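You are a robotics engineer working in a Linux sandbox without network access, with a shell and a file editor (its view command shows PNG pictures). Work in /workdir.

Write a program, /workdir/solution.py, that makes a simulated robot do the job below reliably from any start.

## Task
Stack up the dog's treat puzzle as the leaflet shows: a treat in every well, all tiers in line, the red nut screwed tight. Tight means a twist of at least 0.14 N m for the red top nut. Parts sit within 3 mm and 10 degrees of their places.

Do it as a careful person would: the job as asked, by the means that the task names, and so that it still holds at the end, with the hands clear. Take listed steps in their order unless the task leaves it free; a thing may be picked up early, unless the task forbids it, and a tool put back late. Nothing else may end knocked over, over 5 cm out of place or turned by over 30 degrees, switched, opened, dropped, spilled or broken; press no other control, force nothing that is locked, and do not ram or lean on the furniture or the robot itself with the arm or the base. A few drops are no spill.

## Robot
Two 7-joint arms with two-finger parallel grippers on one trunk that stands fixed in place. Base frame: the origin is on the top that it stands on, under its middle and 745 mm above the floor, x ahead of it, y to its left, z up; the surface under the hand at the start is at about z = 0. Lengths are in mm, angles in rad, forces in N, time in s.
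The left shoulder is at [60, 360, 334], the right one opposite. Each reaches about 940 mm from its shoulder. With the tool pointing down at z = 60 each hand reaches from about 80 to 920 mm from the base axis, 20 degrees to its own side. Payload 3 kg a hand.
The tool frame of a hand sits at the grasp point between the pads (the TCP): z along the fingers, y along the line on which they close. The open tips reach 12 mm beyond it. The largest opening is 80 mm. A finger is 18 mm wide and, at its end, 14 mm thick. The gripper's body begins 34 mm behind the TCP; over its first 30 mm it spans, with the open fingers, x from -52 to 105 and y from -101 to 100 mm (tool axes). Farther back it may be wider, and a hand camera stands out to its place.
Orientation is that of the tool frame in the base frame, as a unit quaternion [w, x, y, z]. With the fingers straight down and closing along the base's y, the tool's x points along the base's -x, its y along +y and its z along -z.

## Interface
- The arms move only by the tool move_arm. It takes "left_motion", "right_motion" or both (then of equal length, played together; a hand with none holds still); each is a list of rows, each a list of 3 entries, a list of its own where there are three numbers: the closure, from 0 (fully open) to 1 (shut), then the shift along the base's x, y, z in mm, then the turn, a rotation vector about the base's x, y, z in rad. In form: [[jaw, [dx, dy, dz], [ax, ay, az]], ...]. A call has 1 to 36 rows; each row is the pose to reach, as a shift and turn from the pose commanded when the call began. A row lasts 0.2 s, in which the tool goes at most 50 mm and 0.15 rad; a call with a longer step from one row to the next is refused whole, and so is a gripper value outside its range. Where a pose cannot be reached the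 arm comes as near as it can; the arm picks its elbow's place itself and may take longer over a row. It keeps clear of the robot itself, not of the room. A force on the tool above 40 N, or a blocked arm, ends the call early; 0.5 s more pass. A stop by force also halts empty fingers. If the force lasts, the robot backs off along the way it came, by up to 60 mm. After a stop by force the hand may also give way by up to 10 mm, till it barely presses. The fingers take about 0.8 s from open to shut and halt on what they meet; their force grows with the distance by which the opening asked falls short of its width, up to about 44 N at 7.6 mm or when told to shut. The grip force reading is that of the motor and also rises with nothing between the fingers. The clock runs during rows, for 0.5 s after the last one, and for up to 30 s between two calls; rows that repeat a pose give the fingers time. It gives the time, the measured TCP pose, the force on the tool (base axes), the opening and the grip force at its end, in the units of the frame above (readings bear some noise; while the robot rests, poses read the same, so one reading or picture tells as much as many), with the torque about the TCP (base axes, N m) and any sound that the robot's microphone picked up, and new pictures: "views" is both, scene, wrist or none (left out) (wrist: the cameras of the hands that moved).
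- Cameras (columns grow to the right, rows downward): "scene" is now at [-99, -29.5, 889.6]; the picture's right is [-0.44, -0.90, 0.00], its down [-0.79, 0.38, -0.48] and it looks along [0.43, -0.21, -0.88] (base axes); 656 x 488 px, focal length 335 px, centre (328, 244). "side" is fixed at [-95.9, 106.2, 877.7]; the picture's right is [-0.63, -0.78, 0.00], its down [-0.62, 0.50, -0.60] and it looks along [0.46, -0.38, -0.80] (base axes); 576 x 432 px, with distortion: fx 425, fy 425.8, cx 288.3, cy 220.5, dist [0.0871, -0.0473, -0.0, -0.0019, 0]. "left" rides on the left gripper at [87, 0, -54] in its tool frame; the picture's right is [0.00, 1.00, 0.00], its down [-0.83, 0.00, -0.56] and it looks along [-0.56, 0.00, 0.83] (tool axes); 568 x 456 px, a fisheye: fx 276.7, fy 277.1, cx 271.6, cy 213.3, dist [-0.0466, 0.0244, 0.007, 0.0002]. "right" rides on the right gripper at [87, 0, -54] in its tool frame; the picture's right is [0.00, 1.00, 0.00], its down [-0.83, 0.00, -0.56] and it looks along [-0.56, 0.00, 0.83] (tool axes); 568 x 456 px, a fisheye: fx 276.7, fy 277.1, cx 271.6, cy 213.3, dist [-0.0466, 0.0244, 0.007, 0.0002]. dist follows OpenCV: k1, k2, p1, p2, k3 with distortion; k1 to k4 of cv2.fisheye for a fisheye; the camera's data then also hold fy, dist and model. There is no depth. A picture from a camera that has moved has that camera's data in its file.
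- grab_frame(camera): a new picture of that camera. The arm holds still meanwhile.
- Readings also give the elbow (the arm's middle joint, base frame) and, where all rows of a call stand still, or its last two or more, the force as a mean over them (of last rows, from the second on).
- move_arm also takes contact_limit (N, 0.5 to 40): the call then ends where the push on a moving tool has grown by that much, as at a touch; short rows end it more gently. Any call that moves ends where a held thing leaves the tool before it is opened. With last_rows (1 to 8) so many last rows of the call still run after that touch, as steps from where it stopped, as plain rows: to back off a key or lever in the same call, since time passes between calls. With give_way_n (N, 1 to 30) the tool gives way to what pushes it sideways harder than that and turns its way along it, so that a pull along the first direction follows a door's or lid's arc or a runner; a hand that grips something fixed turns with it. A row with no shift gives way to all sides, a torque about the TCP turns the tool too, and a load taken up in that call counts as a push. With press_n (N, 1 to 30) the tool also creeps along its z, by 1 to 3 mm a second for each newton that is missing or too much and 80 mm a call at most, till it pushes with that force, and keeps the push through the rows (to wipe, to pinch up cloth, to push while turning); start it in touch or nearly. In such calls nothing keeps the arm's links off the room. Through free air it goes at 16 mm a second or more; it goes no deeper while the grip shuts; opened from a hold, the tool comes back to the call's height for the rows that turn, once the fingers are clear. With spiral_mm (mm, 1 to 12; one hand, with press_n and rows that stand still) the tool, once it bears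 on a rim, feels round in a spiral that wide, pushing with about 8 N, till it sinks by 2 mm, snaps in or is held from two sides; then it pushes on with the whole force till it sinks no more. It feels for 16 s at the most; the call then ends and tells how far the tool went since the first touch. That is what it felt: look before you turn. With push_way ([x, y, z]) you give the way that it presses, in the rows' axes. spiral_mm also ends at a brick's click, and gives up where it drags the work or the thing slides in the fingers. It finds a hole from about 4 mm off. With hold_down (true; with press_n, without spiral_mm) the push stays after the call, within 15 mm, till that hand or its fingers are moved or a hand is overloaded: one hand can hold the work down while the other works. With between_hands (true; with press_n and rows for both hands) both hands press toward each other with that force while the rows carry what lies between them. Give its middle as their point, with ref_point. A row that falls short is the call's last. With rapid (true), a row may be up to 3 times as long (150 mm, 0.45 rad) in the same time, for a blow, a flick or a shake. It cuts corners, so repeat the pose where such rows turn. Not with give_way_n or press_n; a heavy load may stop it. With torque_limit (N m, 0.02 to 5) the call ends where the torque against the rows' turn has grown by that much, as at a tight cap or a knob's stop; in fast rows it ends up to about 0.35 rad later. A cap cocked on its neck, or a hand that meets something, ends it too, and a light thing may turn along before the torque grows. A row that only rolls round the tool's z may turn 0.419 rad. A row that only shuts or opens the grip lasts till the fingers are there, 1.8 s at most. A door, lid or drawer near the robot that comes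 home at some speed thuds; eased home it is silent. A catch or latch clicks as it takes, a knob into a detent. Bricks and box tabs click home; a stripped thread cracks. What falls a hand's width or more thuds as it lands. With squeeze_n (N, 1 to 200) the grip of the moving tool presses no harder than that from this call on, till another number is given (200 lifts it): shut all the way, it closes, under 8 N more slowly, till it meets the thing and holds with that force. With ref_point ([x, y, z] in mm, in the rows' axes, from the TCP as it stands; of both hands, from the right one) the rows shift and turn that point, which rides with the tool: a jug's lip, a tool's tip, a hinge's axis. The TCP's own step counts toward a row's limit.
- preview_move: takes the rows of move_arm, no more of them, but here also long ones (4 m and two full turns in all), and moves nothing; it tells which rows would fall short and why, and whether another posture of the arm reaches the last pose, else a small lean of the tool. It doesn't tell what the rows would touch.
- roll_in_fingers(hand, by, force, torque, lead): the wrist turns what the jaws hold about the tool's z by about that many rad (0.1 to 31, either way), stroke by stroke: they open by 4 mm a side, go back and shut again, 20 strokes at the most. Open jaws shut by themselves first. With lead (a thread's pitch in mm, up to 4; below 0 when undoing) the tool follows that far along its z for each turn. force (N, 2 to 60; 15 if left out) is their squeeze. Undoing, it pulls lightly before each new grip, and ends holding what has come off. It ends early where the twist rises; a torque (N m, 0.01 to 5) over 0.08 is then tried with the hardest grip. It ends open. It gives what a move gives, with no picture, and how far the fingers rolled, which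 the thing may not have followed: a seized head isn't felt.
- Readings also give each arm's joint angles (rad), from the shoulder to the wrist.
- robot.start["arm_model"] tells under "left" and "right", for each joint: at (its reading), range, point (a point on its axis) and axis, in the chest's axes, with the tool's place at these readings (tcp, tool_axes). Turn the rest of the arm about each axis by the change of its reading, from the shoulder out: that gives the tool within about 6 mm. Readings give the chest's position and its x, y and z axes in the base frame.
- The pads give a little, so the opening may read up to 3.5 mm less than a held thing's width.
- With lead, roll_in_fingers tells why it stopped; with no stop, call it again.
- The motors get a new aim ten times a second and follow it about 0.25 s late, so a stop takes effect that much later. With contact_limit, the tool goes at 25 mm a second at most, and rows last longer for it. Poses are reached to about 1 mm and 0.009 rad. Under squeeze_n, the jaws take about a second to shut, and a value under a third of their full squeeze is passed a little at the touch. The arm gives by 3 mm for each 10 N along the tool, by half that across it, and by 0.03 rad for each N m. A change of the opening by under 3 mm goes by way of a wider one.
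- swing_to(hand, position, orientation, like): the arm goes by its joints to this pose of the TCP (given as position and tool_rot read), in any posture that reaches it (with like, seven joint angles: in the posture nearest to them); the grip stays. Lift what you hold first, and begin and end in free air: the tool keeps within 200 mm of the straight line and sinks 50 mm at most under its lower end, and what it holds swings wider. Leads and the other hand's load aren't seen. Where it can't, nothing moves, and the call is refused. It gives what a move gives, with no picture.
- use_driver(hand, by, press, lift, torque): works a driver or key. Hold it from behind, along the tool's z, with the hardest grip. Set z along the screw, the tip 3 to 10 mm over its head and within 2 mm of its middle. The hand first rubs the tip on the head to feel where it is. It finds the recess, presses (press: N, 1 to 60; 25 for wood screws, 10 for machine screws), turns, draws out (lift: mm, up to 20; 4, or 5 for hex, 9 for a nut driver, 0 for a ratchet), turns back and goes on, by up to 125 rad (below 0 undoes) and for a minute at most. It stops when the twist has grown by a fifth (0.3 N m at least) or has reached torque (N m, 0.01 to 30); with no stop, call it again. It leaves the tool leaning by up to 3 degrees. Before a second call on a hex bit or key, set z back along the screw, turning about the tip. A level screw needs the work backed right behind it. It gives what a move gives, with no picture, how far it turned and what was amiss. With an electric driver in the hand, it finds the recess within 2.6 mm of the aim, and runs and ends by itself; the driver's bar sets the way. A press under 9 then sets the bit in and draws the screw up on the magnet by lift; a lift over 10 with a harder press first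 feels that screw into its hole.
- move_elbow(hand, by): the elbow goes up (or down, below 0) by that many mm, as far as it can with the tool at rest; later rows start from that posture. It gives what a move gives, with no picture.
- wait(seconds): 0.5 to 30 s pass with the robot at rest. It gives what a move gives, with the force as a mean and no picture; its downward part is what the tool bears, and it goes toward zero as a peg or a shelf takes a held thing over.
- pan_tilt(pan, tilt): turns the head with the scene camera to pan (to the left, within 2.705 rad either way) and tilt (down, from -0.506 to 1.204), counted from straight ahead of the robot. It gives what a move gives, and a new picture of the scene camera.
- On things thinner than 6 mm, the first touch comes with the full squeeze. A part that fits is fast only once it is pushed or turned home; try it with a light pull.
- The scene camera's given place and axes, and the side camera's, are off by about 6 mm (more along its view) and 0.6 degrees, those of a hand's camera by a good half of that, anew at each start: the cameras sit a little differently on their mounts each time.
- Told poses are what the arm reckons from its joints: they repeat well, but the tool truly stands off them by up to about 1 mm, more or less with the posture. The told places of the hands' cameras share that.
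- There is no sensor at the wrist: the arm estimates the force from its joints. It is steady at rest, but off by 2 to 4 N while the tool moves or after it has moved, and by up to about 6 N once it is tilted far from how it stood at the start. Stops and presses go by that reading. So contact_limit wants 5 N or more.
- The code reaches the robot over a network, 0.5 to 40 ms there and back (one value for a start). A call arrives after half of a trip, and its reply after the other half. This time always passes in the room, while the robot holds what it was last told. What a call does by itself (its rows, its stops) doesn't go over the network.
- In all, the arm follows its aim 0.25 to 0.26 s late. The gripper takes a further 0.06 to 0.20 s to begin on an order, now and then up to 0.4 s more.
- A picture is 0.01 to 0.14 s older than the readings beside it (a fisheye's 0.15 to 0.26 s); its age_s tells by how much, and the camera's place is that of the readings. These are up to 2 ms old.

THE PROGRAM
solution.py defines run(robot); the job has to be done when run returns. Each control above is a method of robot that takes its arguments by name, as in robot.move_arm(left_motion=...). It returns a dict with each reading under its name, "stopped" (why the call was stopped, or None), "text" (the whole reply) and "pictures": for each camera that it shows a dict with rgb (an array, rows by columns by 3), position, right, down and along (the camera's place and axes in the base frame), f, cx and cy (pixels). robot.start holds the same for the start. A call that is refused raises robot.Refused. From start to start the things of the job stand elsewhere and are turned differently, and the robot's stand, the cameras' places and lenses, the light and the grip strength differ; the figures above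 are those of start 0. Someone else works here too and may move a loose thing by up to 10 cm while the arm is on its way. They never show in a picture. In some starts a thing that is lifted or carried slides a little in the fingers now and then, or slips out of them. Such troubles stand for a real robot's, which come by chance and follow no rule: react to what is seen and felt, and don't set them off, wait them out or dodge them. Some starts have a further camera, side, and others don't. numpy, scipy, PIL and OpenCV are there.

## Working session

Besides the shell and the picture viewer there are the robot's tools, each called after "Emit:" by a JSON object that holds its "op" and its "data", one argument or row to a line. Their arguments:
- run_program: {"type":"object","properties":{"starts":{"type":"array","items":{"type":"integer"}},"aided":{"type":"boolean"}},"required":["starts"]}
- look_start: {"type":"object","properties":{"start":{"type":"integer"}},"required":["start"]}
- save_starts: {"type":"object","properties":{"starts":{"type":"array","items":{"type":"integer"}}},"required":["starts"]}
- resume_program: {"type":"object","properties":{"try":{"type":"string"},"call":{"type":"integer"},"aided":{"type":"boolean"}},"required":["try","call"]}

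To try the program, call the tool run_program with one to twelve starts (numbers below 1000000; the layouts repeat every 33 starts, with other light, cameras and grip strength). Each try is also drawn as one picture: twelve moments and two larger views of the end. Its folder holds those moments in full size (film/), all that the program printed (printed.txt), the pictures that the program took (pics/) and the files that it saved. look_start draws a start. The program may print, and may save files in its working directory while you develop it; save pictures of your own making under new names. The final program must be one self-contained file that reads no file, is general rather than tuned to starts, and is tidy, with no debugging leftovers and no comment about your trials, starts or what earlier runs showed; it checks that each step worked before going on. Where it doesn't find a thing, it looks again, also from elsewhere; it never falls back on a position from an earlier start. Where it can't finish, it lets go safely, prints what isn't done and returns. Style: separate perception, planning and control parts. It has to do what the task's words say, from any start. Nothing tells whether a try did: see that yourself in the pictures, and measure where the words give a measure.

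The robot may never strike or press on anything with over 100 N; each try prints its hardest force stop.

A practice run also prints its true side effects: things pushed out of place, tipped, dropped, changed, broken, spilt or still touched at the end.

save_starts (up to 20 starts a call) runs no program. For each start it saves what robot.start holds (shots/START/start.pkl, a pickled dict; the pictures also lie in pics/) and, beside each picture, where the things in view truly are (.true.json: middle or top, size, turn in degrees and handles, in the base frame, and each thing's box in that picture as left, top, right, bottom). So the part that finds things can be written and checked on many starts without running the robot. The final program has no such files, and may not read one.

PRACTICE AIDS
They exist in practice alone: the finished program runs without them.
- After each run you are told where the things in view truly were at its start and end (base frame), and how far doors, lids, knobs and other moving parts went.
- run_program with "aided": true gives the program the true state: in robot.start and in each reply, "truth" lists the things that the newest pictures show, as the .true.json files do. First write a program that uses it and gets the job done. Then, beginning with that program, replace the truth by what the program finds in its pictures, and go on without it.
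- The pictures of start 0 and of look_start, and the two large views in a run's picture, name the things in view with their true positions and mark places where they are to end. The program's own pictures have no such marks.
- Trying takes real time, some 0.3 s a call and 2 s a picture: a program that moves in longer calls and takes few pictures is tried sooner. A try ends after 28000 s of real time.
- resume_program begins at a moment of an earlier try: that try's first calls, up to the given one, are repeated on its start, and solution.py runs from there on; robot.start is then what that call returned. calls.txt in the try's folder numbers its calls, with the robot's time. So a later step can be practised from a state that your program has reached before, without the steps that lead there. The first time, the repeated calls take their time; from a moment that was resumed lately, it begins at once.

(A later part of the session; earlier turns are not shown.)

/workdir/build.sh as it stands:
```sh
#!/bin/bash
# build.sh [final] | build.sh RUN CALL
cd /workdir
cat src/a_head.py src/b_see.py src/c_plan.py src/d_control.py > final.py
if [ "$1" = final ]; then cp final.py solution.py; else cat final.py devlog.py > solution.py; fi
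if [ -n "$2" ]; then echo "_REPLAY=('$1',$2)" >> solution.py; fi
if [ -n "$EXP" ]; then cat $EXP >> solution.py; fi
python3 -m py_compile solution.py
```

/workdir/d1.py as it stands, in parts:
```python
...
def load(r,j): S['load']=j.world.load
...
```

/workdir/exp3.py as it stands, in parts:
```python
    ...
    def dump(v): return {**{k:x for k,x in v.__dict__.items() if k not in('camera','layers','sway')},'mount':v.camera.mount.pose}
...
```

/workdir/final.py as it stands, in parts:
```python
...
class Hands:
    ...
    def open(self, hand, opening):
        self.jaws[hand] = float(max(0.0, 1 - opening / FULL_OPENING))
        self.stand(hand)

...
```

View /workdir/v/m78.png

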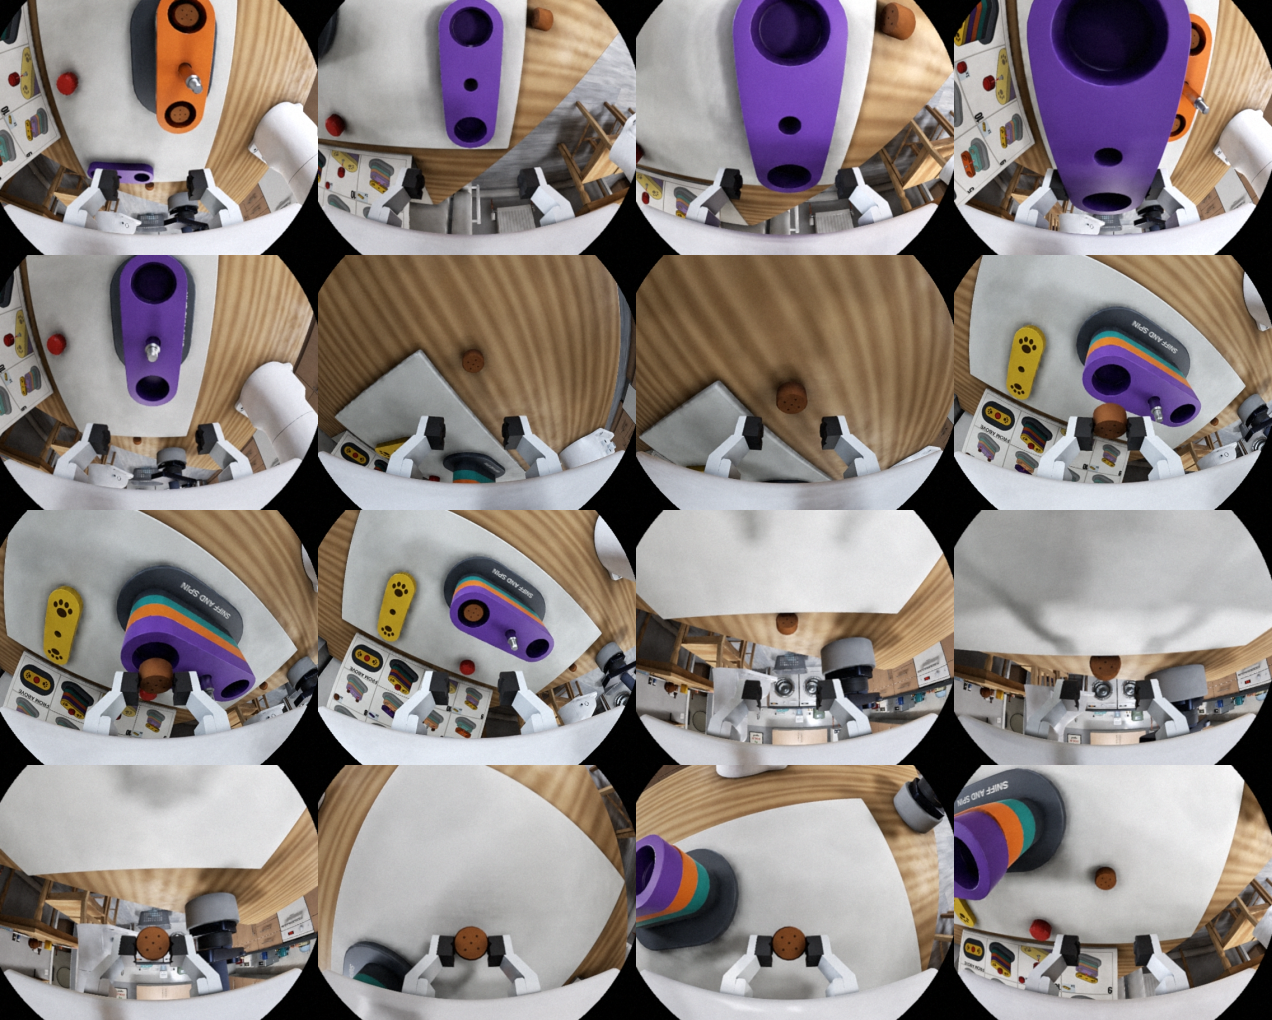

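```bash
cd /workdir && cp -r src src_029 && EXP=exp2.py ./build.sh
```

```text
(no output)
```

Emit:
{"op": "run_program", "data": {
  "starts": [78,75],
  "aided": true
}}

```text
start 78: the program ran to its end; ended at 944 s after 511 calls; force stops 1, the hardest at 40 N; side effects: none; picture: runs/030_start78/film.png
truly, at the start (base frame, mm): teal puzzle tier middle [648.0, -407.0, 21.0], turned -19.0 degrees; orange puzzle tier middle [349.0, -116.0, 21.0], turned 135.0 degrees; purple puzzle tier middle [255.0, -7.0, 21.0], turned -135.0 degrees; yellow puzzle cover middle [552.0, -304.0, 17.0], turned -135.0 degrees; round dog treat middle [438.0, -207.0, 18.0], turned -77.0 degrees; round dog treat middle [405.0, -506.0, 8.0], turned -132.0 degrees; round dog treat middle [190.0, -100.0, 18.0], turned 166.0 degrees; round dog treat middle [448.0, -554.0, 8.0], turned -11.0 degrees; round dog treat middle [156.0, -6.0, 12.0], turned -138.0 degrees; round dog treat middle [235.0, -294.0, 8.0], turned 1.0 degrees; round dog treat middle [268.0, -329.0, 8.0], turned -85.0 degrees; round dog treat middle [496.0, -239.0, 18.0], turned 160.0 degrees; red top nut middle [453.0, -124.0, 21.0], turned 110.0 degrees; puzzle leaflet middle [629.0, -64.0, 133.0], turned -45.0 degrees; puzzle base middle [357.0, -265.0, 74.0], turned -45.0 degrees; white toy board middle [400.0, -223.0, 5.0], turned -45.0 degrees
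truly, at the end (base frame, mm): teal puzzle tier middle [358.0, -266.0, 55.0], turned -45.0 degrees; orange puzzle tier middle [358.0, -266.0, 77.0], turned 134.0 degrees; purple puzzle tier middle [359.0, -266.0, 99.0], turned -47.0 degrees; yellow puzzle cover middle [358.0, -266.0, 117.0], turned 135.0 degrees; round dog treat middle [395.0, -305.0, 34.0], turned -167.0 degrees; round dog treat middle [395.0, -304.0, 78.0], turned 26.0 degrees; round dog treat middle [321.0, -229.0, 56.0], turned 134.0 degrees; round dog treat middle [321.0, -229.0, 77.0], turned 94.0 degrees; round dog treat middle [394.0, -306.0, 99.0], turned -97.0 degrees; round dog treat middle [323.0, -228.0, 99.0], turned -53.0 degrees; round dog treat middle [395.0, -303.0, 56.0], turned 126.0 degrees; round dog treat middle [322.0, -229.0, 34.0], turned -21.0 degrees; red top nut middle [358.0, -266.0, 136.0], turned -116.0 degrees
experiment full
145 studied treat [('[236 -295 8]', 0)] true 
Trying again: the purple tier did not slide down the post
288-299 laid purple (was 0)
Trying again: the purple tier did not slide down the post
328-338 laid purple (was 0)
   !372 swing_to stopped (left hand): the force on the tool passed its limit at 40 N (the readings are from after the stop); th
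Trying again: the left arm finds no way to its goal
373-384 laid treat (was 87)
421 t631 dragged treat by [-17.7 17.7 0.0] now [219.0 -278.2 7.5]
The puzzle is stacked and its nut is tight.
S13 2.6. 1.6. 1.0. 0.7. p 0.7. p p 1.0. MEND 1.6. 1.6. 1.0. r 2.9. p 2.5. 1.0. 0.0.
MB 267 real 2032 s; cpu 84 calls 512

start 75: the program ran to its end; ended at 845 s after 445 calls; force stops 0; side effects: none; picture: runs/030_start75/film.png
truly, at the start (base frame, mm): teal puzzle tier middle [700.0, -406.0, 17.0], turned -161.0 degrees; orange puzzle tier middle [417.0, -97.0, 21.0], turned 123.0 degrees; purple puzzle tier middle [216.0, -11.0, 21.0], turned -110.0 degrees; yellow puzzle cover middle [564.0, -324.0, 17.0], turned -135.0 degrees; round dog treat middle [244.0, -306.0, 8.0], turned 26.0 degrees; round dog treat middle [516.0, -295.0, 18.0], turned 63.0 degrees; round dog treat middle [197.0, -216.0, 18.0], turned 126.0 degrees; round dog treat middle [282.0, -393.0, 8.0], turned 9.0 degrees; round dog treat middle [209.0, -276.0, 12.0], turned 136.0 degrees; round dog treat middle [511.0, -193.0, 18.0], turned -147.0 degrees; round dog treat middle [144.0, -247.0, 8.0], turned -42.0 degrees; round dog treat middle [373.0, -482.0, 8.0], turned 18.0 degrees; red top nut middle [460.0, -459.0, 21.0], turned 44.0 degrees; puzzle leaflet middle [629.0, -64.0, 133.0], turned -45.0 degrees; white toy board middle [400.0, -223.0, 5.0], turned -45.0 degrees; puzzle base middle [357.0, -265.0, 74.0], turned -45.0 degrees
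truly, at the end (base frame, mm): teal puzzle tier middle [355.0, -263.0, 55.0], turned -45.0 degrees; orange puzzle tier middle [355.0, -264.0, 77.0], turned 135.0 degrees; purple puzzle tier middle [355.0, -264.0, 99.0], turned -45.0 degrees; yellow puzzle cover middle [355.0, -264.0, 117.0], turned 135.0 degrees; round dog treat middle [393.0, -300.0, 34.0], turned -20.0 degrees; round dog treat middle [394.0, -300.0, 56.0], turned -86.0 degrees; round dog treat middle [393.0, -302.0, 78.0], turned -99.0 degrees; round dog treat middle [317.0, -226.0, 77.0], turned 173.0 degrees; round dog treat middle [319.0, -226.0, 34.0], turned -90.0 degrees; round dog treat middle [319.0, -225.0, 56.0], turned 32.0 degrees; round dog treat middle [318.0, -226.0, 99.0], turned 51.0 degrees; round dog treat middle [392.0, -300.0, 99.0], turned 17.0 degrees; red top nut middle [355.0, -264.0, 136.0], turned 31.0 degrees
experiment full
68 studied treat [('[210 -276 12]', 90)] true 
82 studied treat [('[144 -247 7]', 0)] true 
90 studied treat [('[210 -276 12]', 90)] true 
101-112 laid treat (was 90)
124 studied treat [('[309 -114 17]', 0)] true 
   !272 refused swing_to it found no way there; nothing moved
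   !274 refused swing_to it found no way there; nothing moved
   !276 refused swing_to it found no way there; nothing moved
   !277 refused swing_to it found no way there; nothing moved
Trying again: the left arm finds no way to its goal
   !278 refused swing_to it found no way there; nothing moved
   !279 refused swing_to it found no way there; nothing moved
355-366 laid treat (was 0)
The puzzle is stacked and its nut is tight.
S13 0.7. p p r 0.7. 1.0. 2.1. 2.1. 0.0. 0.7. 0.7. p 0.0. 1.6. r 0.7. 0.0. 0.0.
MB 263 real 1732 s; cpu 80 calls 446
```

```bash
cd /workdir && cat runs/030_start78/trace.txt | cut -c1-150; cat sl.py; python3 sl.py 030_start78 268 392
```

```text
35 t69 survey 13 parts; mounts [-0.2 -4.7 -3.5] [-2.2 2.5 0.9]
46 t108 take treat l [438.2 -207.8 18.1] tilt 0  
61 t123   check treat True 2v [-1.4 1.4] true off [2.2 -1.4 0.5] tilt 0
71 t135 take treat l [497.1 -239.6 17.9] tilt 0  
84 t149   check treat True 1v [-1.0 -0.4] true off [1.4 0.7 0.5] tilt 0
96 t166 take teal r [648.4 -407.0 22.1] tilt 0  
105 t180   check teal True 1v [-0.1 0.2 1.6 -0.1] true off [0.7 -0.7 0.0] tilt 0 yaw 0
117 t201 take treat l [269.1 -329.8 7.9] tilt 0  
130 t214   check treat True 1v [0.5 -0.5] true off [0.0 -0.7 0.5] tilt 0
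139 t228 take treat l [235.0 -295.3 10.6] tilt 34 REPLAN 
154 t253 take treat l [191.6 -101.1 17.8] tilt 0  
166 t263   check treat True 1v [-0.3 -0.5] true off [0.7 0.0 0.5] tilt 0
174 t273 take orange l [351.0 -118.1 21.3] tilt 0 REPLAN 
179 t282 take orange l [355.8 -87.0 22.0] tilt 0 REPLAN RELAY
189 t292 take orange l [356.4 -87.9 21.6] tilt 0  
198 t304   check orange True 1v [-0.3 -0.2 0.7 -0.1] true off [0.7 -0.7 0.0] tilt 0 yaw 0
209 t325 take treat r [404.7 -505.3 10.0] tilt 2  
233 t353   check treat False 2v [1.8 -1.8] true off [0.7 -1.4 0.5] tilt 0
235 t354   check treat True 1v [0.3 0.3] true off [0.7 -1.4 0.5] tilt 0
245 t373 take treat r [448.8 -553.2 7.9] tilt 0  
258 t385   check treat True 1v [-0.1 0.7] true off [1.4 -0.7 0.5] tilt 0
270 t405 take purple l [254.4 -8.5 21.7] tilt 0  
309 t474 take purple l [226.4 -144.3 21.4] tilt 0  
347 t531 take purple l [224.8 -146.3 21.2] tilt 0  
357 t543   check purple True 1v [0.1 -0.2 0.2 -0.3] true off [0.7 -0.7 0.0] tilt 0 yaw 0
368 t563 take treat l [156.6 -7.7 11.9] tilt 87  RELAY
395 t596 take treat l [310.5 -118.6 17.9] tilt 0  
409 t613   check treat True 1v [-0.3 1.0] true off [0.7 -2.8 0.5] tilt 180
428 t638 take treat l [219.7 -277.6 7.6] tilt 0 REPLAN 
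439 t652 take treat l [219.2 -277.9 7.9] tilt 0  
452 t663   check treat True 1v [-0.7 -0.2] true off [1.4 2.1 -0.5] tilt 0
464 t684 take yellow r [551.6 -304.1 18.0] tilt 0  
473 t695   check yellow True 1v [0.5 -0.3 0.8 0.4] true off [0.7 -0.7 0.0] tilt 0 yaw 0
484 t712 take red l [453.2 -124.0 22.1] tilt 0  
510 t940   check red True 1v [0.1 -0.3 3.4 -0.0] true off [0.0 0.0 0.8] tilt 0
import pickle,numpy as np,sys
L=pickle.load(open(f'runs/{sys.argv[1]}/log.pkl','rb')); h='left'
for i in range(int(sys.argv[2]),min(len(L),int(sys.argv[3]))):
    n,k,o=L[i]
    if n=='wait' and k['seconds']<1: continue
    if n=='grab_frame': print(i,'pic',k['camera']); continue
    h=k.get('hand') or k.get('camera') or ([x.split('_')[0] for x in k if 'motion' in x]+[h])[0]
    print(i,n[:5],h[0],*[f'{a}={b}' for a,b in k.items() if 'motion' not in a and a not in('hand','orientation','position','like','camera')], *(o if isinstance(o,tuple) else (f"t{o['clock']}",o[h+'_position'],o[h+'_opening'],o[h+'_gripper_force'],o[h+'_wrist_force'],(o['stopped'] or '')[:70],o.get('sound') or '',*[l[:150] for l in (o.get('text') or '').split('\n') if 'out of reach' in l])))
268 move_ l contact_limit=9.0 t401.7 [282.2, 18.6, 28.3] 69.6 0.0 [0.0, -1.1, -0.2]  
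269 move_ l squeeze_n=200 t403.5 [282.2, 18.6, 28.4] 53.8 24.9 [0.1, -0.2, -0.1]  
270 move_ l t404.8 [281.7, 19.6, 113.6] 53.8 25.1 [-0.6, -0.3, -1.5]  
271 swing l t411.8 [390.1, -178.1, 177.9] 53.8 25.3 [-1.4, -0.7, -1.3]  
273 pic left
274 move_ l t414.2 [331.2, -239.1, 168.9] 53.8 24.8 [-0.7, -0.5, -0.9]  
275 move_ l contact_limit=14 t416.4 [330.5, -239.8, 138.8] 53.8 24.7 [0.0, 0.0, -1.7] stopped in row 2 (left hand): the force on the tool changed by as much 
276 move_ l press_n=8 spiral_mm=5 t419.8 [330.3, -239.1, 118.5] 53.8 24.9 [0.4, -1.1, 2.0] stopped in row 3 (left hand): it sank and bears again, or is held from 
277 move_ l t420.5 [330.8, -238.6, 118.6] 53.8 24.9 [1.4, -3.5, -3.4]  
278 move_ l contact_limit=14 t421.6 [330.8, -238.6, 118.4] 53.8 24.4 [0.5, -0.9, 0.4] stopped in row 1 (left hand): the force on the tool changed by as much 
279 move_ l press_n=8 spiral_mm=5 t427.0 [330.9, -238.5, 117.1] 53.8 24.9 [1.2, -2.1, 0.8] stopped in row 3 (left hand): it sank and bears again, or is held from 
280 move_ l t427.7 [330.9, -238.5, 117.3] 53.8 24.2 [1.7, -4.3, -3.2]  
281 move_ l contact_limit=14 t428.8 [330.9, -238.6, 117.1] 53.8 25.1 [0.7, -2.1, -0.4] stopped in row 1 (left hand): the force on the tool changed by as much 
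282 move_ l press_n=8 spiral_mm=5 t433.6 [330.9, -238.9, 115.9] 53.8 24.2 [1.3, -2.0, -0.5] stopped in row 3 (left hand): it sank and bears again, or is held from 
283 move_ l t434.3 [330.9, -238.8, 116.2] 53.8 24.3 [1.2, -2.7, -3.3]  
284 move_ l contact_limit=14 t435.5 [330.8, -238.9, 115.7] 53.8 24.8 [0.0, -0.6, 0.0] stopped in row 1 (left hand): the force on the tool changed by as much 
285 move_ l press_n=8 spiral_mm=5 t442.1 [330.7, -238.9, 110.9] 53.8 24.5 [0.2, -1.0, 0.2] stopped in row 3 (left hand): it sank and bears again, or is held from 
286 move_ l t442.8 [330.9, -238.6, 111.1] 53.8 24.7 [2.0, -2.1, -5.1]  
287 move_ l t444.1 [330.6, -238.4, 189.6] 53.8 25.0 [0.4, -1.0, -2.1]  
289 pic left
290 move_ l t446.7 [332.3, -167.2, 189.5] 53.8 25.7 [0.0, -2.7, -1.8]  
291 swing l t453.6 [243.9, -111.8, 112.3] 53.8 24.7 [-0.4, -1.1, -2.5]  
292 move_ l t454.5 [242.9, -111.8, 73.3] 53.8 25.4 [-0.3, -0.4, 0.4]  
294 pic left
295 move_ l t456.6 [243.5, -112.9, 39.9] 53.8 24.9 [-0.3, -0.3, -0.6]  
296 move_ l contact_limit=6 t458.0 [244.1, -111.0, 28.1] 53.8 24.7 [0.0, -0.9, 0.1] stopped in row 1 (left hand): the force on the tool changed by as much 
297 move_ l t458.9 [244.2, -111.0, 28.1] 63.6 0.0 [0.0, -1.1, 0.1]  
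298 move_ l t459.8 [242.4, -112.2, 72.6] 63.6 0.1 [-0.1, 0.1, -0.9]  
299 move_ l t460.8 [243.8, -111.6, 112.5] 63.6 0.0 [0.7, -1.3, -1.6]  
300 swing l t465.1 [243.9, -111.8, 112.9] 63.6 0.0 [-0.6, -0.4, -0.3]  
301 move_ l t466.1 [243.9, -111.8, 112.8] 69.6 0.1 [-0.1, -0.2, 0.1]  
303 pic left
304 move_ l t468.3 [246.7, -110.9, 52.2] 69.6 0.1 [-0.7, -0.5, -0.3]  
306 pic left
307 move_ l contact_limit=9.0 t471.0 [246.5, -110.7, 28.7] 69.6 0.1 [-0.2, -1.6, 0.6]  
308 move_ l squeeze_n=200 t472.8 [246.5, -110.5, 28.7] 53.8 25.2 [-0.4, -2.1, 0.6]  
309 move_ l t474.1 [245.6, -110.1, 113.1] 53.8 24.5 [0.4, -1.1, -2.7]  
310 move_ l t475.2 [245.8, -110.7, 194.0] 53.8 25.5 [-0.4, -1.4, -2.3]  
311 swing l t477.5 [391.7, -180.1, 178.8] 53.8 24.7 [-0.1, -0.7, -0.7]  
313 pic left
314 move_ l t479.9 [329.4, -238.2, 168.7] 53.8 25.1 [-0.4, 0.2, -1.3]  
315 move_ l contact_limit=14 t482.0 [329.4, -238.0, 140.1] 53.8 25.2 [-1.0, -0.1, -1.8] stopped in row 2 (left hand): the force on the tool changed by as much 
316 move_ l press_n=8 spiral_mm=5 t485.4 [329.0, -238.1, 117.5] 53.8 24.9 [0.2, -0.2, 0.7] stopped in row 3 (left hand): it sank and bears again, or is held from 
317 move_ l t486.2 [329.5, -237.6, 118.0] 53.8 25.1 [1.8, -2.2, -3.2]  
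318 move_ l contact_limit=14 t487.4 [329.4, -237.7, 118.0] 53.8 25.0 [0.4, -0.7, -0.6] stopped in row 1 (left hand): the force on the tool changed by as much 
319 move_ l press_n=8 spiral_mm=5 t495.6 [329.3, -237.4, 114.3] 53.8 25.5 [-0.6, -0.6, 1.2] stopped in row 3 (left hand): it sank and bears again, or is held from 
320 move_ l t496.3 [329.3, -237.4, 114.5] 53.8 24.7 [0.9, -3.2, -3.1]  
321 move_ l contact_limit=14 t497.5 [329.2, -237.5, 114.3] 53.8 25.0 [-0.1, 0.2, 0.0] stopped in row 1 (left hand): the force on the tool changed by as much 
322 move_ l press_n=8 spiral_mm=5 t502.4 [328.8, -238.0, 113.0] 53.8 24.5 [-0.1, -1.8, 0.3] stopped in row 3 (left hand): it sank and bears again, or is held from 
323 move_ l t503.1 [329.5, -237.6, 113.1] 53.8 25.2 [1.4, -4.0, -4.2]  
324 move_ l contact_limit=14 t504.3 [329.4, -237.7, 112.9] 53.8 25.1 [0.4, -1.6, -0.1] stopped in row 1 (left hand): the force on the tool changed by as much 
325 move_ l press_n=8 spiral_mm=5 t508.7 [329.6, -237.5, 111.7] 53.8 25.0 [0.3, -0.7, -0.5] stopped in row 3 (left hand): it sank and bears again, or is held from 
326 move_ l t509.4 [329.2, -237.5, 113.4] 53.8 24.5 [-0.3, -1.9, -3.7]  
327 move_ l t510.7 [329.1, -237.2, 190.0] 53.8 25.1 [0.1, -1.5, -2.0]  
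329 pic left
330 swing l t514.8 [243.4, -110.7, 153.1] 53.8 25.1 [-0.6, -0.5, -0.7]  
331 move_ l t515.9 [243.1, -111.2, 73.5] 53.8 25.1 [-0.2, -1.3, 0.0]  
333 pic left
334 move_ l t518.0 [243.5, -111.0, 40.1] 53.8 24.9 [0.4, 0.2, -0.4]  
335 move_ l contact_limit=6 t519.3 [243.5, -111.3, 28.6] 53.8 25.5 [-0.8, -0.6, 0.2] stopped in row 1 (left hand): the force on the tool changed by as much 
336 move_ l t520.5 [243.5, -111.3, 28.6] 63.6 0.0 [-0.9, -0.8, 0.3]  
337 move_ l t521.4 [243.3, -111.4, 73.2] 63.6 0.1 [-0.3, -1.5, -0.8]  
338 swing l t522.3 [244.7, -112.2, 112.3] 63.6 0.0 [-1.0, -0.6, -1.6]  
339 move_ l t523.2 [244.8, -112.4, 112.3] 69.6 0.1 [-1.3, -0.6, -1.2]  
341 pic left
342 move_ l t525.5 [244.2, -112.5, 53.0] 69.6 0.1 [-0.1, -0.7, -0.2]  
344 pic left
345 move_ l contact_limit=9.0 t528.2 [244.7, -113.2, 28.7] 69.6 0.0 [0.0, -1.0, -0.4]  
346 move_ l squeeze_n=200 t529.5 [244.6, -113.2, 28.6] 53.8 25.0 [-0.3, -0.1, -0.6]  
347 move_ l t530.8 [244.4, -112.3, 112.5] 53.8 25.3 [-0.6, -0.1, -1.6]  
348 move_ l t531.9 [244.8, -112.9, 194.0] 53.8 25.0 [-0.9, -0.9, -1.7]  
349 swing l t534.2 [390.6, -179.3, 179.2] 53.8 24.8 [-1.6, -0.1, -1.2]  
351 pic left
352 move_ l t536.6 [330.6, -238.4, 168.8] 53.8 24.7 [-0.1, -2.1, -1.4]  
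353 move_ l contact_limit=14 t539.6 [330.5, -238.4, 106.4] 53.8 25.4 [-1.4, 0.3, 3.4]  
354 move_ l t541.0 [330.5, -238.4, 106.4] 63.6 0.0 [0.0, -1.4, -0.1]  
355 move_ l t542.3 [329.9, -237.9, 186.4] 63.6 0.1 [0.1, -0.3, -0.3]  
357 pic left
358 swing l t550.0 [187.2, -34.3, 136.1] 63.6 0.2 [0.9, -1.9, -0.4]  
359 move_ l t550.9 [186.3, -34.4, 95.1] 63.6 0.1 [-0.5, -1.2, -1.3]  
360 move_ l t552.0 [186.3, -34.5, 95.2] 39.6 0.0 [0.1, -1.9, -1.4]  
362 pic left
363 move_ l t555.7 [165.6, -16.7, 39.8] 39.6 0.1 [0.4, -2.6, 0.8]  
365 pic left
366 move_ l contact_limit=9.0 t559.7 [159.7, -10.0, 20.7] 39.6 0.1 [1.4, -1.5, -1.2]  
367 move_ l squeeze_n=5 t561.8 [159.7, -9.7, 20.4] 23.5 5.2 [1.1, -1.6, -0.8]  
368 move_ l t563.1 [187.1, -37.0, 96.6] 23.5 5.4 [-0.7, -1.9, -1.3]  
370 pic left
371 swing l t567.9 [223.4, -103.3, 210.1] 23.5 5.5 [-1.1, -2.0, -1.1]  
372 swing l t571.2 [279.3, -112.6, 56.1] 23.5 5.8 [-0.1, -1.2, -1.1] stopped (left hand): the force on the tool passed its limit at 40 N (t 
374 pic left
375 move_ l t573.6 [327.7, -63.0, 96.3] 23.5 5.9 [0.8, -2.4, -1.0]  
376 swing l t575.3 [313.6, -115.2, 95.6] 23.5 5.4 [1.0, 0.0, -0.2]  
377 move_ l t576.1 [314.1, -114.2, 72.6] 23.5 5.7 [0.5, -2.3, 0.0]  
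379 pic left
380 move_ l t578.1 [314.1, -114.2, 39.1] 23.5 5.8 [0.4, -0.8, 0.7]  
381 move_ l contact_limit=6 t579.1 [313.8, -114.8, 27.3] 23.5 5.5 [0.9, -2.6, 0.7]  
382 move_ l t580.0 [313.7, -114.8, 27.3] 33.6 0.1 [0.7, -2.5, 0.8]  
383 move_ l t580.9 [314.0, -114.9, 72.3] 33.6 0.1 [0.9, -1.7, -1.1]  
384 move_ l t582.4 [363.7, -164.7, 72.5] 33.6 0.1 [-0.1, -1.7, -0.1]  
385 swing l t584.5 [414.1, -110.8, 209.7] 33.6 0.0 [0.1, 0.0, -0.4]  
386 swing l t586.1 [308.4, -117.9, 114.5] 33.6 0.0 [-0.9, -0.5, 0.2]  
387 move_ l t587.0 [308.5, -117.8, 114.5] 39.6 0.0 [-1.0, -1.7, 0.1]  
389 pic left
390 move_ l t589.3 [310.4, -118.7, 54.8] 39.6 0.0 [0.3, -0.2, -0.6]  
```

```bash
cd /workdir && cat rp.py; python3 - <<'E'
import pickle,numpy as np
from scipy.spatial.transform import Rotation as R
np.set_printoptions(precision=2,suppress=True,linewidth=200)
L=pickle.load(open('runs/030_start78/log.pkl','rb'))
for i in [*range(266,290),*range(307,318),*range(345,358)]:
    n,k,o=L[i]
    w,x,y,z=o['left_tool_rot']; M=R.from_quat((x,y,z,w)).as_matrix()
    T=[(t['centre'],t['tilt'],t['yaw']) for t in o.get('truth') or [] if 'purple' in t['name'] or 'base' in t['name']]
    print(i,n[:5],o['left_position'],'xz,yz deg',np.degrees(M[2,:2]),'yaw',round(np.degrees(np.arctan2(M[1,0],M[0,0])),1),'M',o['left_moment'],T)
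for i in (370,371,372,373,374,375):
    n,k,o=L[i]; print(i,n,{a:np.round(b,2) if a in('position','orientation','like') else '' for a,b in k.items()},o['left_position'],o['left_tool_rot'],o['left_joint angles'],o['left_elbow'])
print(L[372][2]['text'])
E
```

```text
"""Offline replay: from rp import *; hooks; play(run, upto)"""
import sys,pickle,numpy as np,glob
from mont import mont
np.set_printoptions(precision=1,suppress=True,linewidth=220)
def boot(run,own=True):
    """own: the code that made the run; else the present one"""
    src=open(f'runs/{run}/solution.py').read() if own else ''.join(open(f).read() for f in ('src/a_head.py','src/b_see.py','src/c_plan.py','src/d_control.py','devlog.py'))
    G={'__name__':'sol'}; import types; m=types.ModuleType('sol'); sys.modules['sol']=m; G=m.__dict__
    exec(compile(src,'sol','exec'),G); G['_REPLAY']=None
    for f in ('devworld.py','devsee.py'): exec(compile(open(f).read(),f,'exec'),G)
    G['LOG']=m._load(run); return m
class Off:
    offline=1
    class Refused(Exception): pass
    def __getattr__(s,n):
        def f(**k): raise SystemExit('end of log')
        return f
def hook(m,name,after,cls=None):
    o=cls or m; g=getattr(o,name)
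    def h(*a,**k):
        r=g(*a,**k); after(r,*a); return r
    setattr(o,name,h)
def play(m,upto=None,quiet=True):
    if quiet:
        m.print=lambda *a,**k:None
    I=m.Job.__init__
    def init(s,robot): I(s,robot); m.JOB=s; m.R=robot
    m.Job.__init__=init
    try: m.run(Off(),m.LOG[:upto])
    except SystemExit as e: print('--',e)
266 wait [281.5, 19.1, 52.5] xz,yz deg [-0.06 -0.15] yaw -135.1 M [0.09, 0.06, 0.08] [([255.0, -7.0, 21.0], 0, -135.0), ([357.0, -265.0, 74.0], 0, -45.0)]Traceback (most recent call last):
  File "<stdin>", line 7, in <module>
KeyError: 'left_tool_rot'
```

```bash
cd /workdir && cat > z5.py <<'E'
import pickle,numpy as np,sys
from scipy.spatial.transform import Rotation as R
np.set_printoptions(precision=2,suppress=True,linewidth=200)
run,kind,h=sys.argv[1:4]
L=pickle.load(open(f'runs/{run}/log.pkl','rb'))
for a in sys.argv[4:]:
  for i in range(*map(int,a.split('-'))):
    n,k,o=L[i]
    if isinstance(o,tuple) or h+'_tool_rot' not in o: continue
    w,x,y,z=o[h+'_tool_rot']; M=R.from_quat((x,y,z,w)).as_matrix()
    T=[(t['centre'],t['tilt'],t['yaw']) for t in o.get('truth') or [] if kind in t['name'] or 'base' in t['name']]
    print(i,n[:5],o[h+'_position'],'xz,yz',np.degrees(M[2,:2]),'yaw',round(np.degrees(np.arctan2(M[1,0],M[0,0])),1),'M',o[h+'_moment'],*T)
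E
python3 z5.py 030_start78 purple left 266-290 307-318 345-358; python3 - <<'E'
import pickle,numpy as np
np.set_printoptions(precision=2,suppress=True,linewidth=200)
L=pickle.load(open('runs/030_start78/log.pkl','rb'))
for i in (368,371,372,373,375):
    n,k,o=L[i]; print(i,n,{a:np.round(b,2) if a in('position','orientation','like') else '' for a,b in k.items()},o['left_position'],o['left_tool_rot'],o['left_joint angles'],o['left_elbow'])
print(L[372][2]['text'][:700])
E
```

```text
266 wait [281.5, 19.1, 52.5] xz,yz [-0.06 -0.15] yaw -135.1 M [0.09, 0.06, 0.08] ([255.0, -7.0, 21.0], 0, -135.0) ([357.0, -265.0, 74.0], 0, -45.0)
268 move_ [282.2, 18.6, 28.3] xz,yz [-0.06 -0.15] yaw -135.1 M [0.0, 0.07, 0.23] ([255.0, -7.0, 21.0], 0, -135.0) ([357.0, -265.0, 74.0], 0, -45.0)
269 move_ [282.2, 18.6, 28.4] xz,yz [-0.06 -0.15] yaw -135.1 M [-0.11, 0.03, 0.23] ([255.0, -8.0, 21.0], 0, -136.0) ([357.0, -265.0, 74.0], 0, -45.0)
270 move_ [281.7, 19.6, 113.6] xz,yz [0.02 0.26] yaw -135.0 M [0.14, -0.08, 0.06] ([255.0, -7.0, 106.0], 0, -135.0) ([357.0, -265.0, 74.0], 0, -45.0)
271 swing [390.1, -178.1, 177.9] xz,yz [-0.09 -0.21] yaw -44.8 M [0.0, -0.07, 0.26] ([416.0, -205.0, 171.0], 0, -45.0) ([357.0, -265.0, 74.0], 0, -45.0)
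272 wait [390.1, -178.1, 178.0] xz,yz [-0.09 -0.21] yaw -44.8 M [-0.02, -0.05, 0.24] ([416.0, -205.0, 171.0], 0, -45.0) ([357.0, -265.0, 74.0], 0, -45.0)
274 move_ [331.2, -239.1, 168.9] xz,yz [-0.06  0.15] yaw -45.1 M [0.0, 0.03, 0.12] ([357.0, -266.0, 162.0], 0, -46.0) ([357.0, -265.0, 74.0], 0, -45.0)
275 move_ [330.5, -239.8, 138.8] xz,yz [ 0.11 -0.04] yaw -44.9 M [0.1, 0.09, 0.2] ([357.0, -266.0, 134.0], 4, -45.0) ([357.0, -265.0, 74.0], 0, -45.0)
276 move_ [330.3, -239.1, 118.5] xz,yz [0.3  0.13] yaw -43.7 M [0.25, 0.04, 0.2] ([357.0, -265.0, 114.0], 5, -44.0) ([357.0, -265.0, 74.0], 0, -45.0)
277 move_ [330.8, -238.6, 118.6] xz,yz [0.26 0.02] yaw -44.7 M [0.29, 0.13, 0.09] ([357.0, -265.0, 114.0], 4, -45.0) ([357.0, -265.0, 74.0], 0, -45.0)
278 move_ [330.8, -238.6, 118.4] xz,yz [0.51 0.04] yaw -44.8 M [0.14, 0.12, 0.08] ([357.0, -265.0, 114.0], 4, -45.0) ([357.0, -265.0, 74.0], 0, -45.0)
279 move_ [330.9, -238.5, 117.1] xz,yz [0.41 0.08] yaw -44.6 M [0.28, 0.15, 0.17] ([357.0, -265.0, 113.0], 4, -45.0) ([357.0, -265.0, 74.0], 0, -45.0)
280 move_ [330.9, -238.5, 117.3] xz,yz [0.3  0.13] yaw -44.6 M [0.37, 0.13, 0.1] ([357.0, -265.0, 113.0], 4, -45.0) ([357.0, -265.0, 74.0], 0, -45.0)
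281 move_ [330.9, -238.6, 117.1] xz,yz [0.55 0.14] yaw -44.6 M [0.19, 0.03, 0.12] ([357.0, -265.0, 113.0], 4, -45.0) ([357.0, -265.0, 74.0], 0, -45.0)
282 move_ [330.9, -238.9, 115.9] xz,yz [0.75 0.31] yaw -44.7 M [0.11, 0.13, 0.18] ([357.0, -265.0, 111.0], 4, -45.0) ([357.0, -265.0, 74.0], 0, -45.0)
283 move_ [330.9, -238.8, 116.2] xz,yz [0.6  0.25] yaw -44.8 M [0.05, 0.1, 0.1] ([357.0, -265.0, 112.0], 4, -45.0) ([357.0, -265.0, 74.0], 0, -45.0)
284 move_ [330.8, -238.9, 115.7] xz,yz [0.85 0.27] yaw -44.7 M [0.12, -0.02, 0.1] ([357.0, -265.0, 111.0], 4, -45.0) ([357.0, -265.0, 74.0], 0, -45.0)
285 move_ [330.7, -238.9, 110.9] xz,yz [1.   0.33] yaw -44.4 M [0.19, 0.03, 0.28] ([357.0, -265.0, 106.0], 4, -44.0) ([357.0, -265.0, 74.0], 0, -45.0)
286 move_ [330.9, -238.6, 111.1] xz,yz [0.92 0.12] yaw -44.9 M [0.17, 0.15, 0.22] ([357.0, -265.0, 107.0], 4, -45.0) ([357.0, -265.0, 74.0], 0, -45.0)
287 move_ [330.6, -238.4, 189.6] xz,yz [1.28 0.09] yaw -44.9 M [0.1, 0.0, 0.1] ([357.0, -265.0, 185.0], 4, -45.0) ([357.0, -265.0, 74.0], 0, -45.0)
288 wait [330.5, -238.6, 189.5] xz,yz [1.28 0.09] yaw -44.9 M [0.09, -0.01, 0.12] ([357.0, -265.0, 185.0], 4, -45.0) ([357.0, -265.0, 74.0], 0, -45.0)
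307 move_ [246.5, -110.7, 28.7] xz,yz [-0.26 -0.02] yaw 59.9 M [0.12, -0.02, 0.33] ([225.0, -143.0, 21.0], 0, -120.0) ([357.0, -265.0, 74.0], 0, -45.0)
308 move_ [246.5, -110.5, 28.7] xz,yz [-0.2  -0.11] yaw 59.7 M [0.1, -0.07, 0.31] ([226.0, -144.0, 21.0], 0, -121.0) ([357.0, -265.0, 74.0], 0, -45.0)
309 move_ [245.6, -110.1, 113.1] xz,yz [-0.2  -0.11] yaw 59.7 M [0.33, 0.07, 0.27] ([225.0, -143.0, 105.0], 0, -121.0) ([357.0, -265.0, 74.0], 0, -45.0)
310 move_ [245.8, -110.7, 194.0] xz,yz [0.03 0.41] yaw 59.7 M [0.1, -0.06, 0.15] ([225.0, -144.0, 186.0], 0, -121.0) ([357.0, -265.0, 74.0], 0, -45.0)
311 swing [391.7, -180.1, 178.8] xz,yz [0.04 0.11] yaw 134.5 M [0.06, 0.05, 0.09] ([418.0, -208.0, 168.0], 5, -46.0) ([357.0, -265.0, 74.0], 0, -45.0)
312 wait [391.5, -180.3, 180.0] xz,yz [0.04 0.11] yaw 135.0 M [0.14, 0.04, 0.06] ([418.0, -208.0, 168.0], 5, -46.0) ([357.0, -265.0, 74.0], 0, -45.0)
314 move_ [329.4, -238.2, 168.7] xz,yz [-4.46 -0.02] yaw 135.2 M [0.1, 0.09, 0.15] ([357.0, -266.0, 161.0], 0, -45.0) ([357.0, -265.0, 74.0], 0, -45.0)
315 move_ [329.4, -238.0, 140.1] xz,yz [-5.08 -0.02] yaw 135.4 M [0.08, 0.06, 0.19] ([357.0, -266.0, 135.0], 4, -45.0) ([357.0, -265.0, 74.0], 0, -45.0)
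316 move_ [329.0, -238.1, 117.5] xz,yz [-4.83 -0.03] yaw 136.2 M [0.28, 0.05, 0.33] ([357.0, -265.0, 113.0], 4, -44.0) ([357.0, -265.0, 74.0], 0, -45.0)
317 move_ [329.5, -237.6, 118.0] xz,yz [-4.77 -0.15] yaw 135.4 M [0.45, 0.06, 0.3] ([357.0, -265.0, 113.0], 4, -45.0) ([357.0, -265.0, 74.0], 0, -45.0)
345 move_ [244.7, -113.2, 28.7] xz,yz [-0.06  0.1 ] yaw 59.9 M [0.2, 0.12, 0.16] ([223.0, -145.0, 21.0], 0, -120.0) ([357.0, -265.0, 74.0], 0, -45.0)
346 move_ [244.6, -113.2, 28.6] xz,yz [-0.06  0.1 ] yaw 59.9 M [0.13, 0.08, 0.17] ([224.0, -146.0, 21.0], 0, -121.0) ([357.0, -265.0, 74.0], 0, -45.0)
347 move_ [244.4, -112.3, 112.5] xz,yz [0. 0.] yaw 59.9 M [0.19, 0.03, 0.15] ([224.0, -145.0, 105.0], 0, -121.0) ([357.0, -265.0, 74.0], 0, -45.0)
348 move_ [244.8, -112.9, 194.0] xz,yz [-0.1  -0.06] yaw 59.9 M [0.19, -0.14, 0.13] ([225.0, -146.0, 186.0], 0, -121.0) ([357.0, -265.0, 74.0], 0, -45.0)
349 swing [390.6, -179.3, 179.2] xz,yz [-0.11  0.04] yaw 134.9 M [0.03, -0.1, 0.19] ([417.0, -207.0, 171.0], 0, -46.0) ([357.0, -265.0, 74.0], 0, -45.0)
350 wait [390.6, -179.2, 179.3] xz,yz [-0.11  0.04] yaw 134.8 M [0.11, -0.03, 0.14] ([417.0, -207.0, 171.0], 0, -46.0) ([357.0, -265.0, 74.0], 0, -45.0)
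352 move_ [330.6, -238.4, 168.8] xz,yz [-0.19 -0.17] yaw 135.4 M [0.3, 0.11, 0.17] ([357.0, -266.0, 161.0], 0, -45.0) ([357.0, -265.0, 74.0], 0, -45.0)
353 move_ [330.5, -238.4, 106.4] xz,yz [-0.19 -0.17] yaw 135.4 M [0.21, -0.11, 0.39] ([357.0, -266.0, 99.0], 0, -45.0) ([357.0, -265.0, 74.0], 0, -45.0)
354 move_ [330.5, -238.4, 106.4] xz,yz [-0.09 -0.21] yaw 135.4 M [0.11, 0.01, 0.29] ([357.0, -266.0, 99.0], 0, -45.0) ([357.0, -265.0, 74.0], 0, -45.0)
355 move_ [329.9, -237.9, 186.4] xz,yz [-0.09 -0.21] yaw 135.4 M [0.09, 0.02, 0.11] ([357.0, -266.0, 99.0], 0, -45.0) ([357.0, -265.0, 74.0], 0, -45.0)
356 wait [330.0, -238.1, 186.4] xz,yz [-0.09 -0.21] yaw 135.4 M [0.1, -0.02, 0.11] ([357.0, -266.0, 99.0], 0, -45.0) ([357.0, -265.0, 74.0], 0, -45.0)
368 move_arm {'left_motion': ''} [187.1, -37.0, 96.6] [-0.085, 0.904, -0.358, -0.217] [1.222, 0.274, -0.028, 2.363, 0.251, 0.951, -2.894] [118.0, 205.9, 616.1]
371 swing_to {'hand': '', 'position': array([ 223.11, -103.29,  209.92]), 'orientation': array([0.  , 0.92, 0.38, 0.  ]), 'like': array([ 0.71,  0.01,  0.52,  2.4 , -0.01,  0.73, -1.12])} [223.4, -103.3, 210.1] [-0.001, 0.925, 0.38, 0.001] [0.908, 0.012, 0.325, 2.4, -0.007, 0.731, -1.124] [90.0, 279.0, 649.0]
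372 swing_to {'hand': '', 'position': array([ 365.73, -110.44,   71.71]), 'orientation': array([-0.29, -0.65,  0.65, -0.29]), 'like': array([-0.16,  1.03,  1.01,  2.44,  0.12, -0.42,  1.82])} [279.3, -112.6, 56.1] [-0.227, 0.122, 0.966, 0.031] [0.599, 0.604, 0.456, 2.058, 0.08, 0.873, 0.712] [238.0, 195.1, 552.0]
373 wait {'seconds': ''} [279.3, -112.5, 56.0] [-0.227, 0.122, 0.966, 0.031] [0.599, 0.604, 0.456, 2.059, 0.08, 0.873, 0.712] [238.0, 195.1, 552.0]
375 move_arm {'left_motion': ''} [327.7, -63.0, 96.3] [-0.227, 0.122, 0.966, 0.03] [0.483, 0.473, 0.447, 2.119, 0.099, 0.963, 0.6] [229.1, 230.9, 582.1]
clock: 571.2
left_position: [279.3, -112.6, 56.1]
left_tool_rot: [-0.227, 0.122, 0.966, 0.031]
left_wrist_force: [-0.1, -1.2, -1.1]
left_moment: [0.32, 0.16, 0.06]
left_opening: 23.5
left_gripper_force: 5.8
left_joint angles: [0.599, 0.604, 0.456, 2.058, 0.08, 0.873, 0.712]
left_elbow: [238.0, 195.1, 552.0]
right_position: [19.2, -839.5, 289.0]
right_tool_rot: [-0.021, 0.414, 0.91, -0.005]
right_wrist_force: [-0.9, 1.8, -0.3]
right_moment: [-0.01, -0.01, 0.2]
right_opening: 34.1
right_gripper_force: 0.0
right_joint angles: [-2.0, -0.152, 0.351, 2.351, 0.01, 0.939, -0.806]
right_elbow: [73.9, -397.8, 658.0]
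chest position: [0.1, -0.0, 334.0]
chest axes: [[1.0, 0.0, 0.0], [0.0, 1.0, 0.0], [0.0
```

```bash
cd /workdir && cat > z6.py <<'E'
import pickle,numpy as np,glob,sys
np.set_printoptions(precision=2,suppress=True,linewidth=220)
rows=[]
for d in sorted(glob.glob('runs/02[5-9]_*/log.pkl')+glob.glob('runs/03*_*/log.pkl')):
    L=pickle.load(open(d,'rb')); st=dict(L[0][2]); prev=None
    for i,(n,k,o) in enumerate(L[1:],1):
        if n=='swing_to':
            h=k['hand']; q0=np.array(st[h+'_joint angles']); like=np.array(k['like'])
            rows.append(dict(run=d[5:-8],i=i,h=h,q0=q0,like=like,p0=np.array(st[h+'_position']),p1=np.array(k['position']),other=np.array(st[('left' if h=='right' else 'right')+'_joint angles']),
               ref=isinstance(o,tuple),q1=None if isinstance(o,tuple) else np.array(o[h+'_joint angles']),dt=None if isinstance(o,tuple) else o['clock']-st['clock'],prev=prev,
               stop=None if isinstance(o,tuple) else o['stopped'],op=st[h+'_opening'],f=st[h+'_gripper_force'],text=o[1] if isinstance(o,tuple) else o['text'],rot=k['orientation']))
        if isinstance(o,dict): st.update(o)
        prev=n
pickle.dump(rows,open('swings.pkl','wb'))
print(len(rows),sum(r['ref'] for r in rows),sum(bool(r['stop']) for r in rows))
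ok=[r for r in rows if not r['ref'] and not r['stop']]
e=np.array([np.abs(r['q1']-r['like']).max() for r in ok]); print('end posture vs like',np.percentile(e,[50,90,99,100]))
import collections
print(collections.Counter(l[:60] for r in ok for l in r['text'].split('\n') if not any(l.startswith(x) for x in('left_','right_','clock','chest','head'))).most_common(8))
for r in rows:
    if r['stop']: print(r['run'],r['i'],r['stop'][:80],r['q0'],r['like'],r['q1'],r['p0'],r['p1'])
E
python3 z6.py
```

```text
1552 61 6
end posture vs like [0.03 0.08 0.21 0.81]
[('stops so far: 1, the hardest at 40 N', 53), ('heard: thud', 1)]
026_start34 243 stopped (left hand): the held thing left the tool; the commanded pose is now the [ 0.83  0.5   0.01  1.97 -0.01  0.67  1.36] [ 1.08  0.78  0.03  1.32 -0.03  1.04 -2.81] [ 1.09  0.74 -0.03  1.4   0.02  1.   -2.37] [473.9 -93.8 115.3] [ 392.15 -302.82  171.31]
026_start49 278 stopped (left hand): the force on the tool passed its limit at 40 N (the reading [ 0.26  1.07  1.2   1.65 -0.94  0.97 -3.58] [ 0.28  0.43  0.41  1.32 -0.4   1.26 -3.17] [ 0.22  0.46  0.53  1.44 -0.41  1.11 -3.21] [ 304.8 -300.3  182.6] [677.37  -6.29 429.8 ]
026_start9 389 stopped (right hand): the held thing left the tool; the commanded pose is now th [ 1.12  0.31 -0.46  2.4  -0.83  0.88 -0.65] [ 2.14  0.28 -1.28  2.71 -1.19  0.53 -0.63] [ 2.08  0.24 -1.22  2.7  -1.23  0.57 -0.6 ] [ 471.  -167.8  112.3] [ 376.61 -122.68  112.67]
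028_start56 222 stopped (left hand): the held thing left the tool; the commanded pose is now the [ 1.41 -0.13 -0.18  2.76 -0.06  0.52 -1.08] [ 1.12  0.61  0.04  1.59 -0.03  0.94  0.38] [ 1.13  0.51  0.04  1.75 -0.03  0.89  0.17] [187.1  -4.6 154.4] [ 343.46 -274.98  178.69]
028_start65 335 stopped (right hand): the held thing left the tool; the commanded pose is now th [-0.43  0.42  0.03  2.1   0.14  0.86  0.35] [ 0.39  0.22  0.01  2.39  0.17  0.86 -2.87] [ 0.08  0.2   0.04  2.48  0.24  0.46 -1.72] [ 556.4 -551.1  105. ] [ 453.13 -172.83  111.32]
030_start78 372 stopped (left hand): the force on the tool passed its limit at 40 N (the reading [ 0.91  0.01  0.33  2.4  -0.01  0.73 -1.12] [-0.16  1.03  1.01  2.44  0.12 -0.42  1.82] [0.6  0.6  0.46 2.06 0.08 0.87 0.71] [ 223.4 -103.3  210.1] [ 365.73 -110.44   71.71]
```

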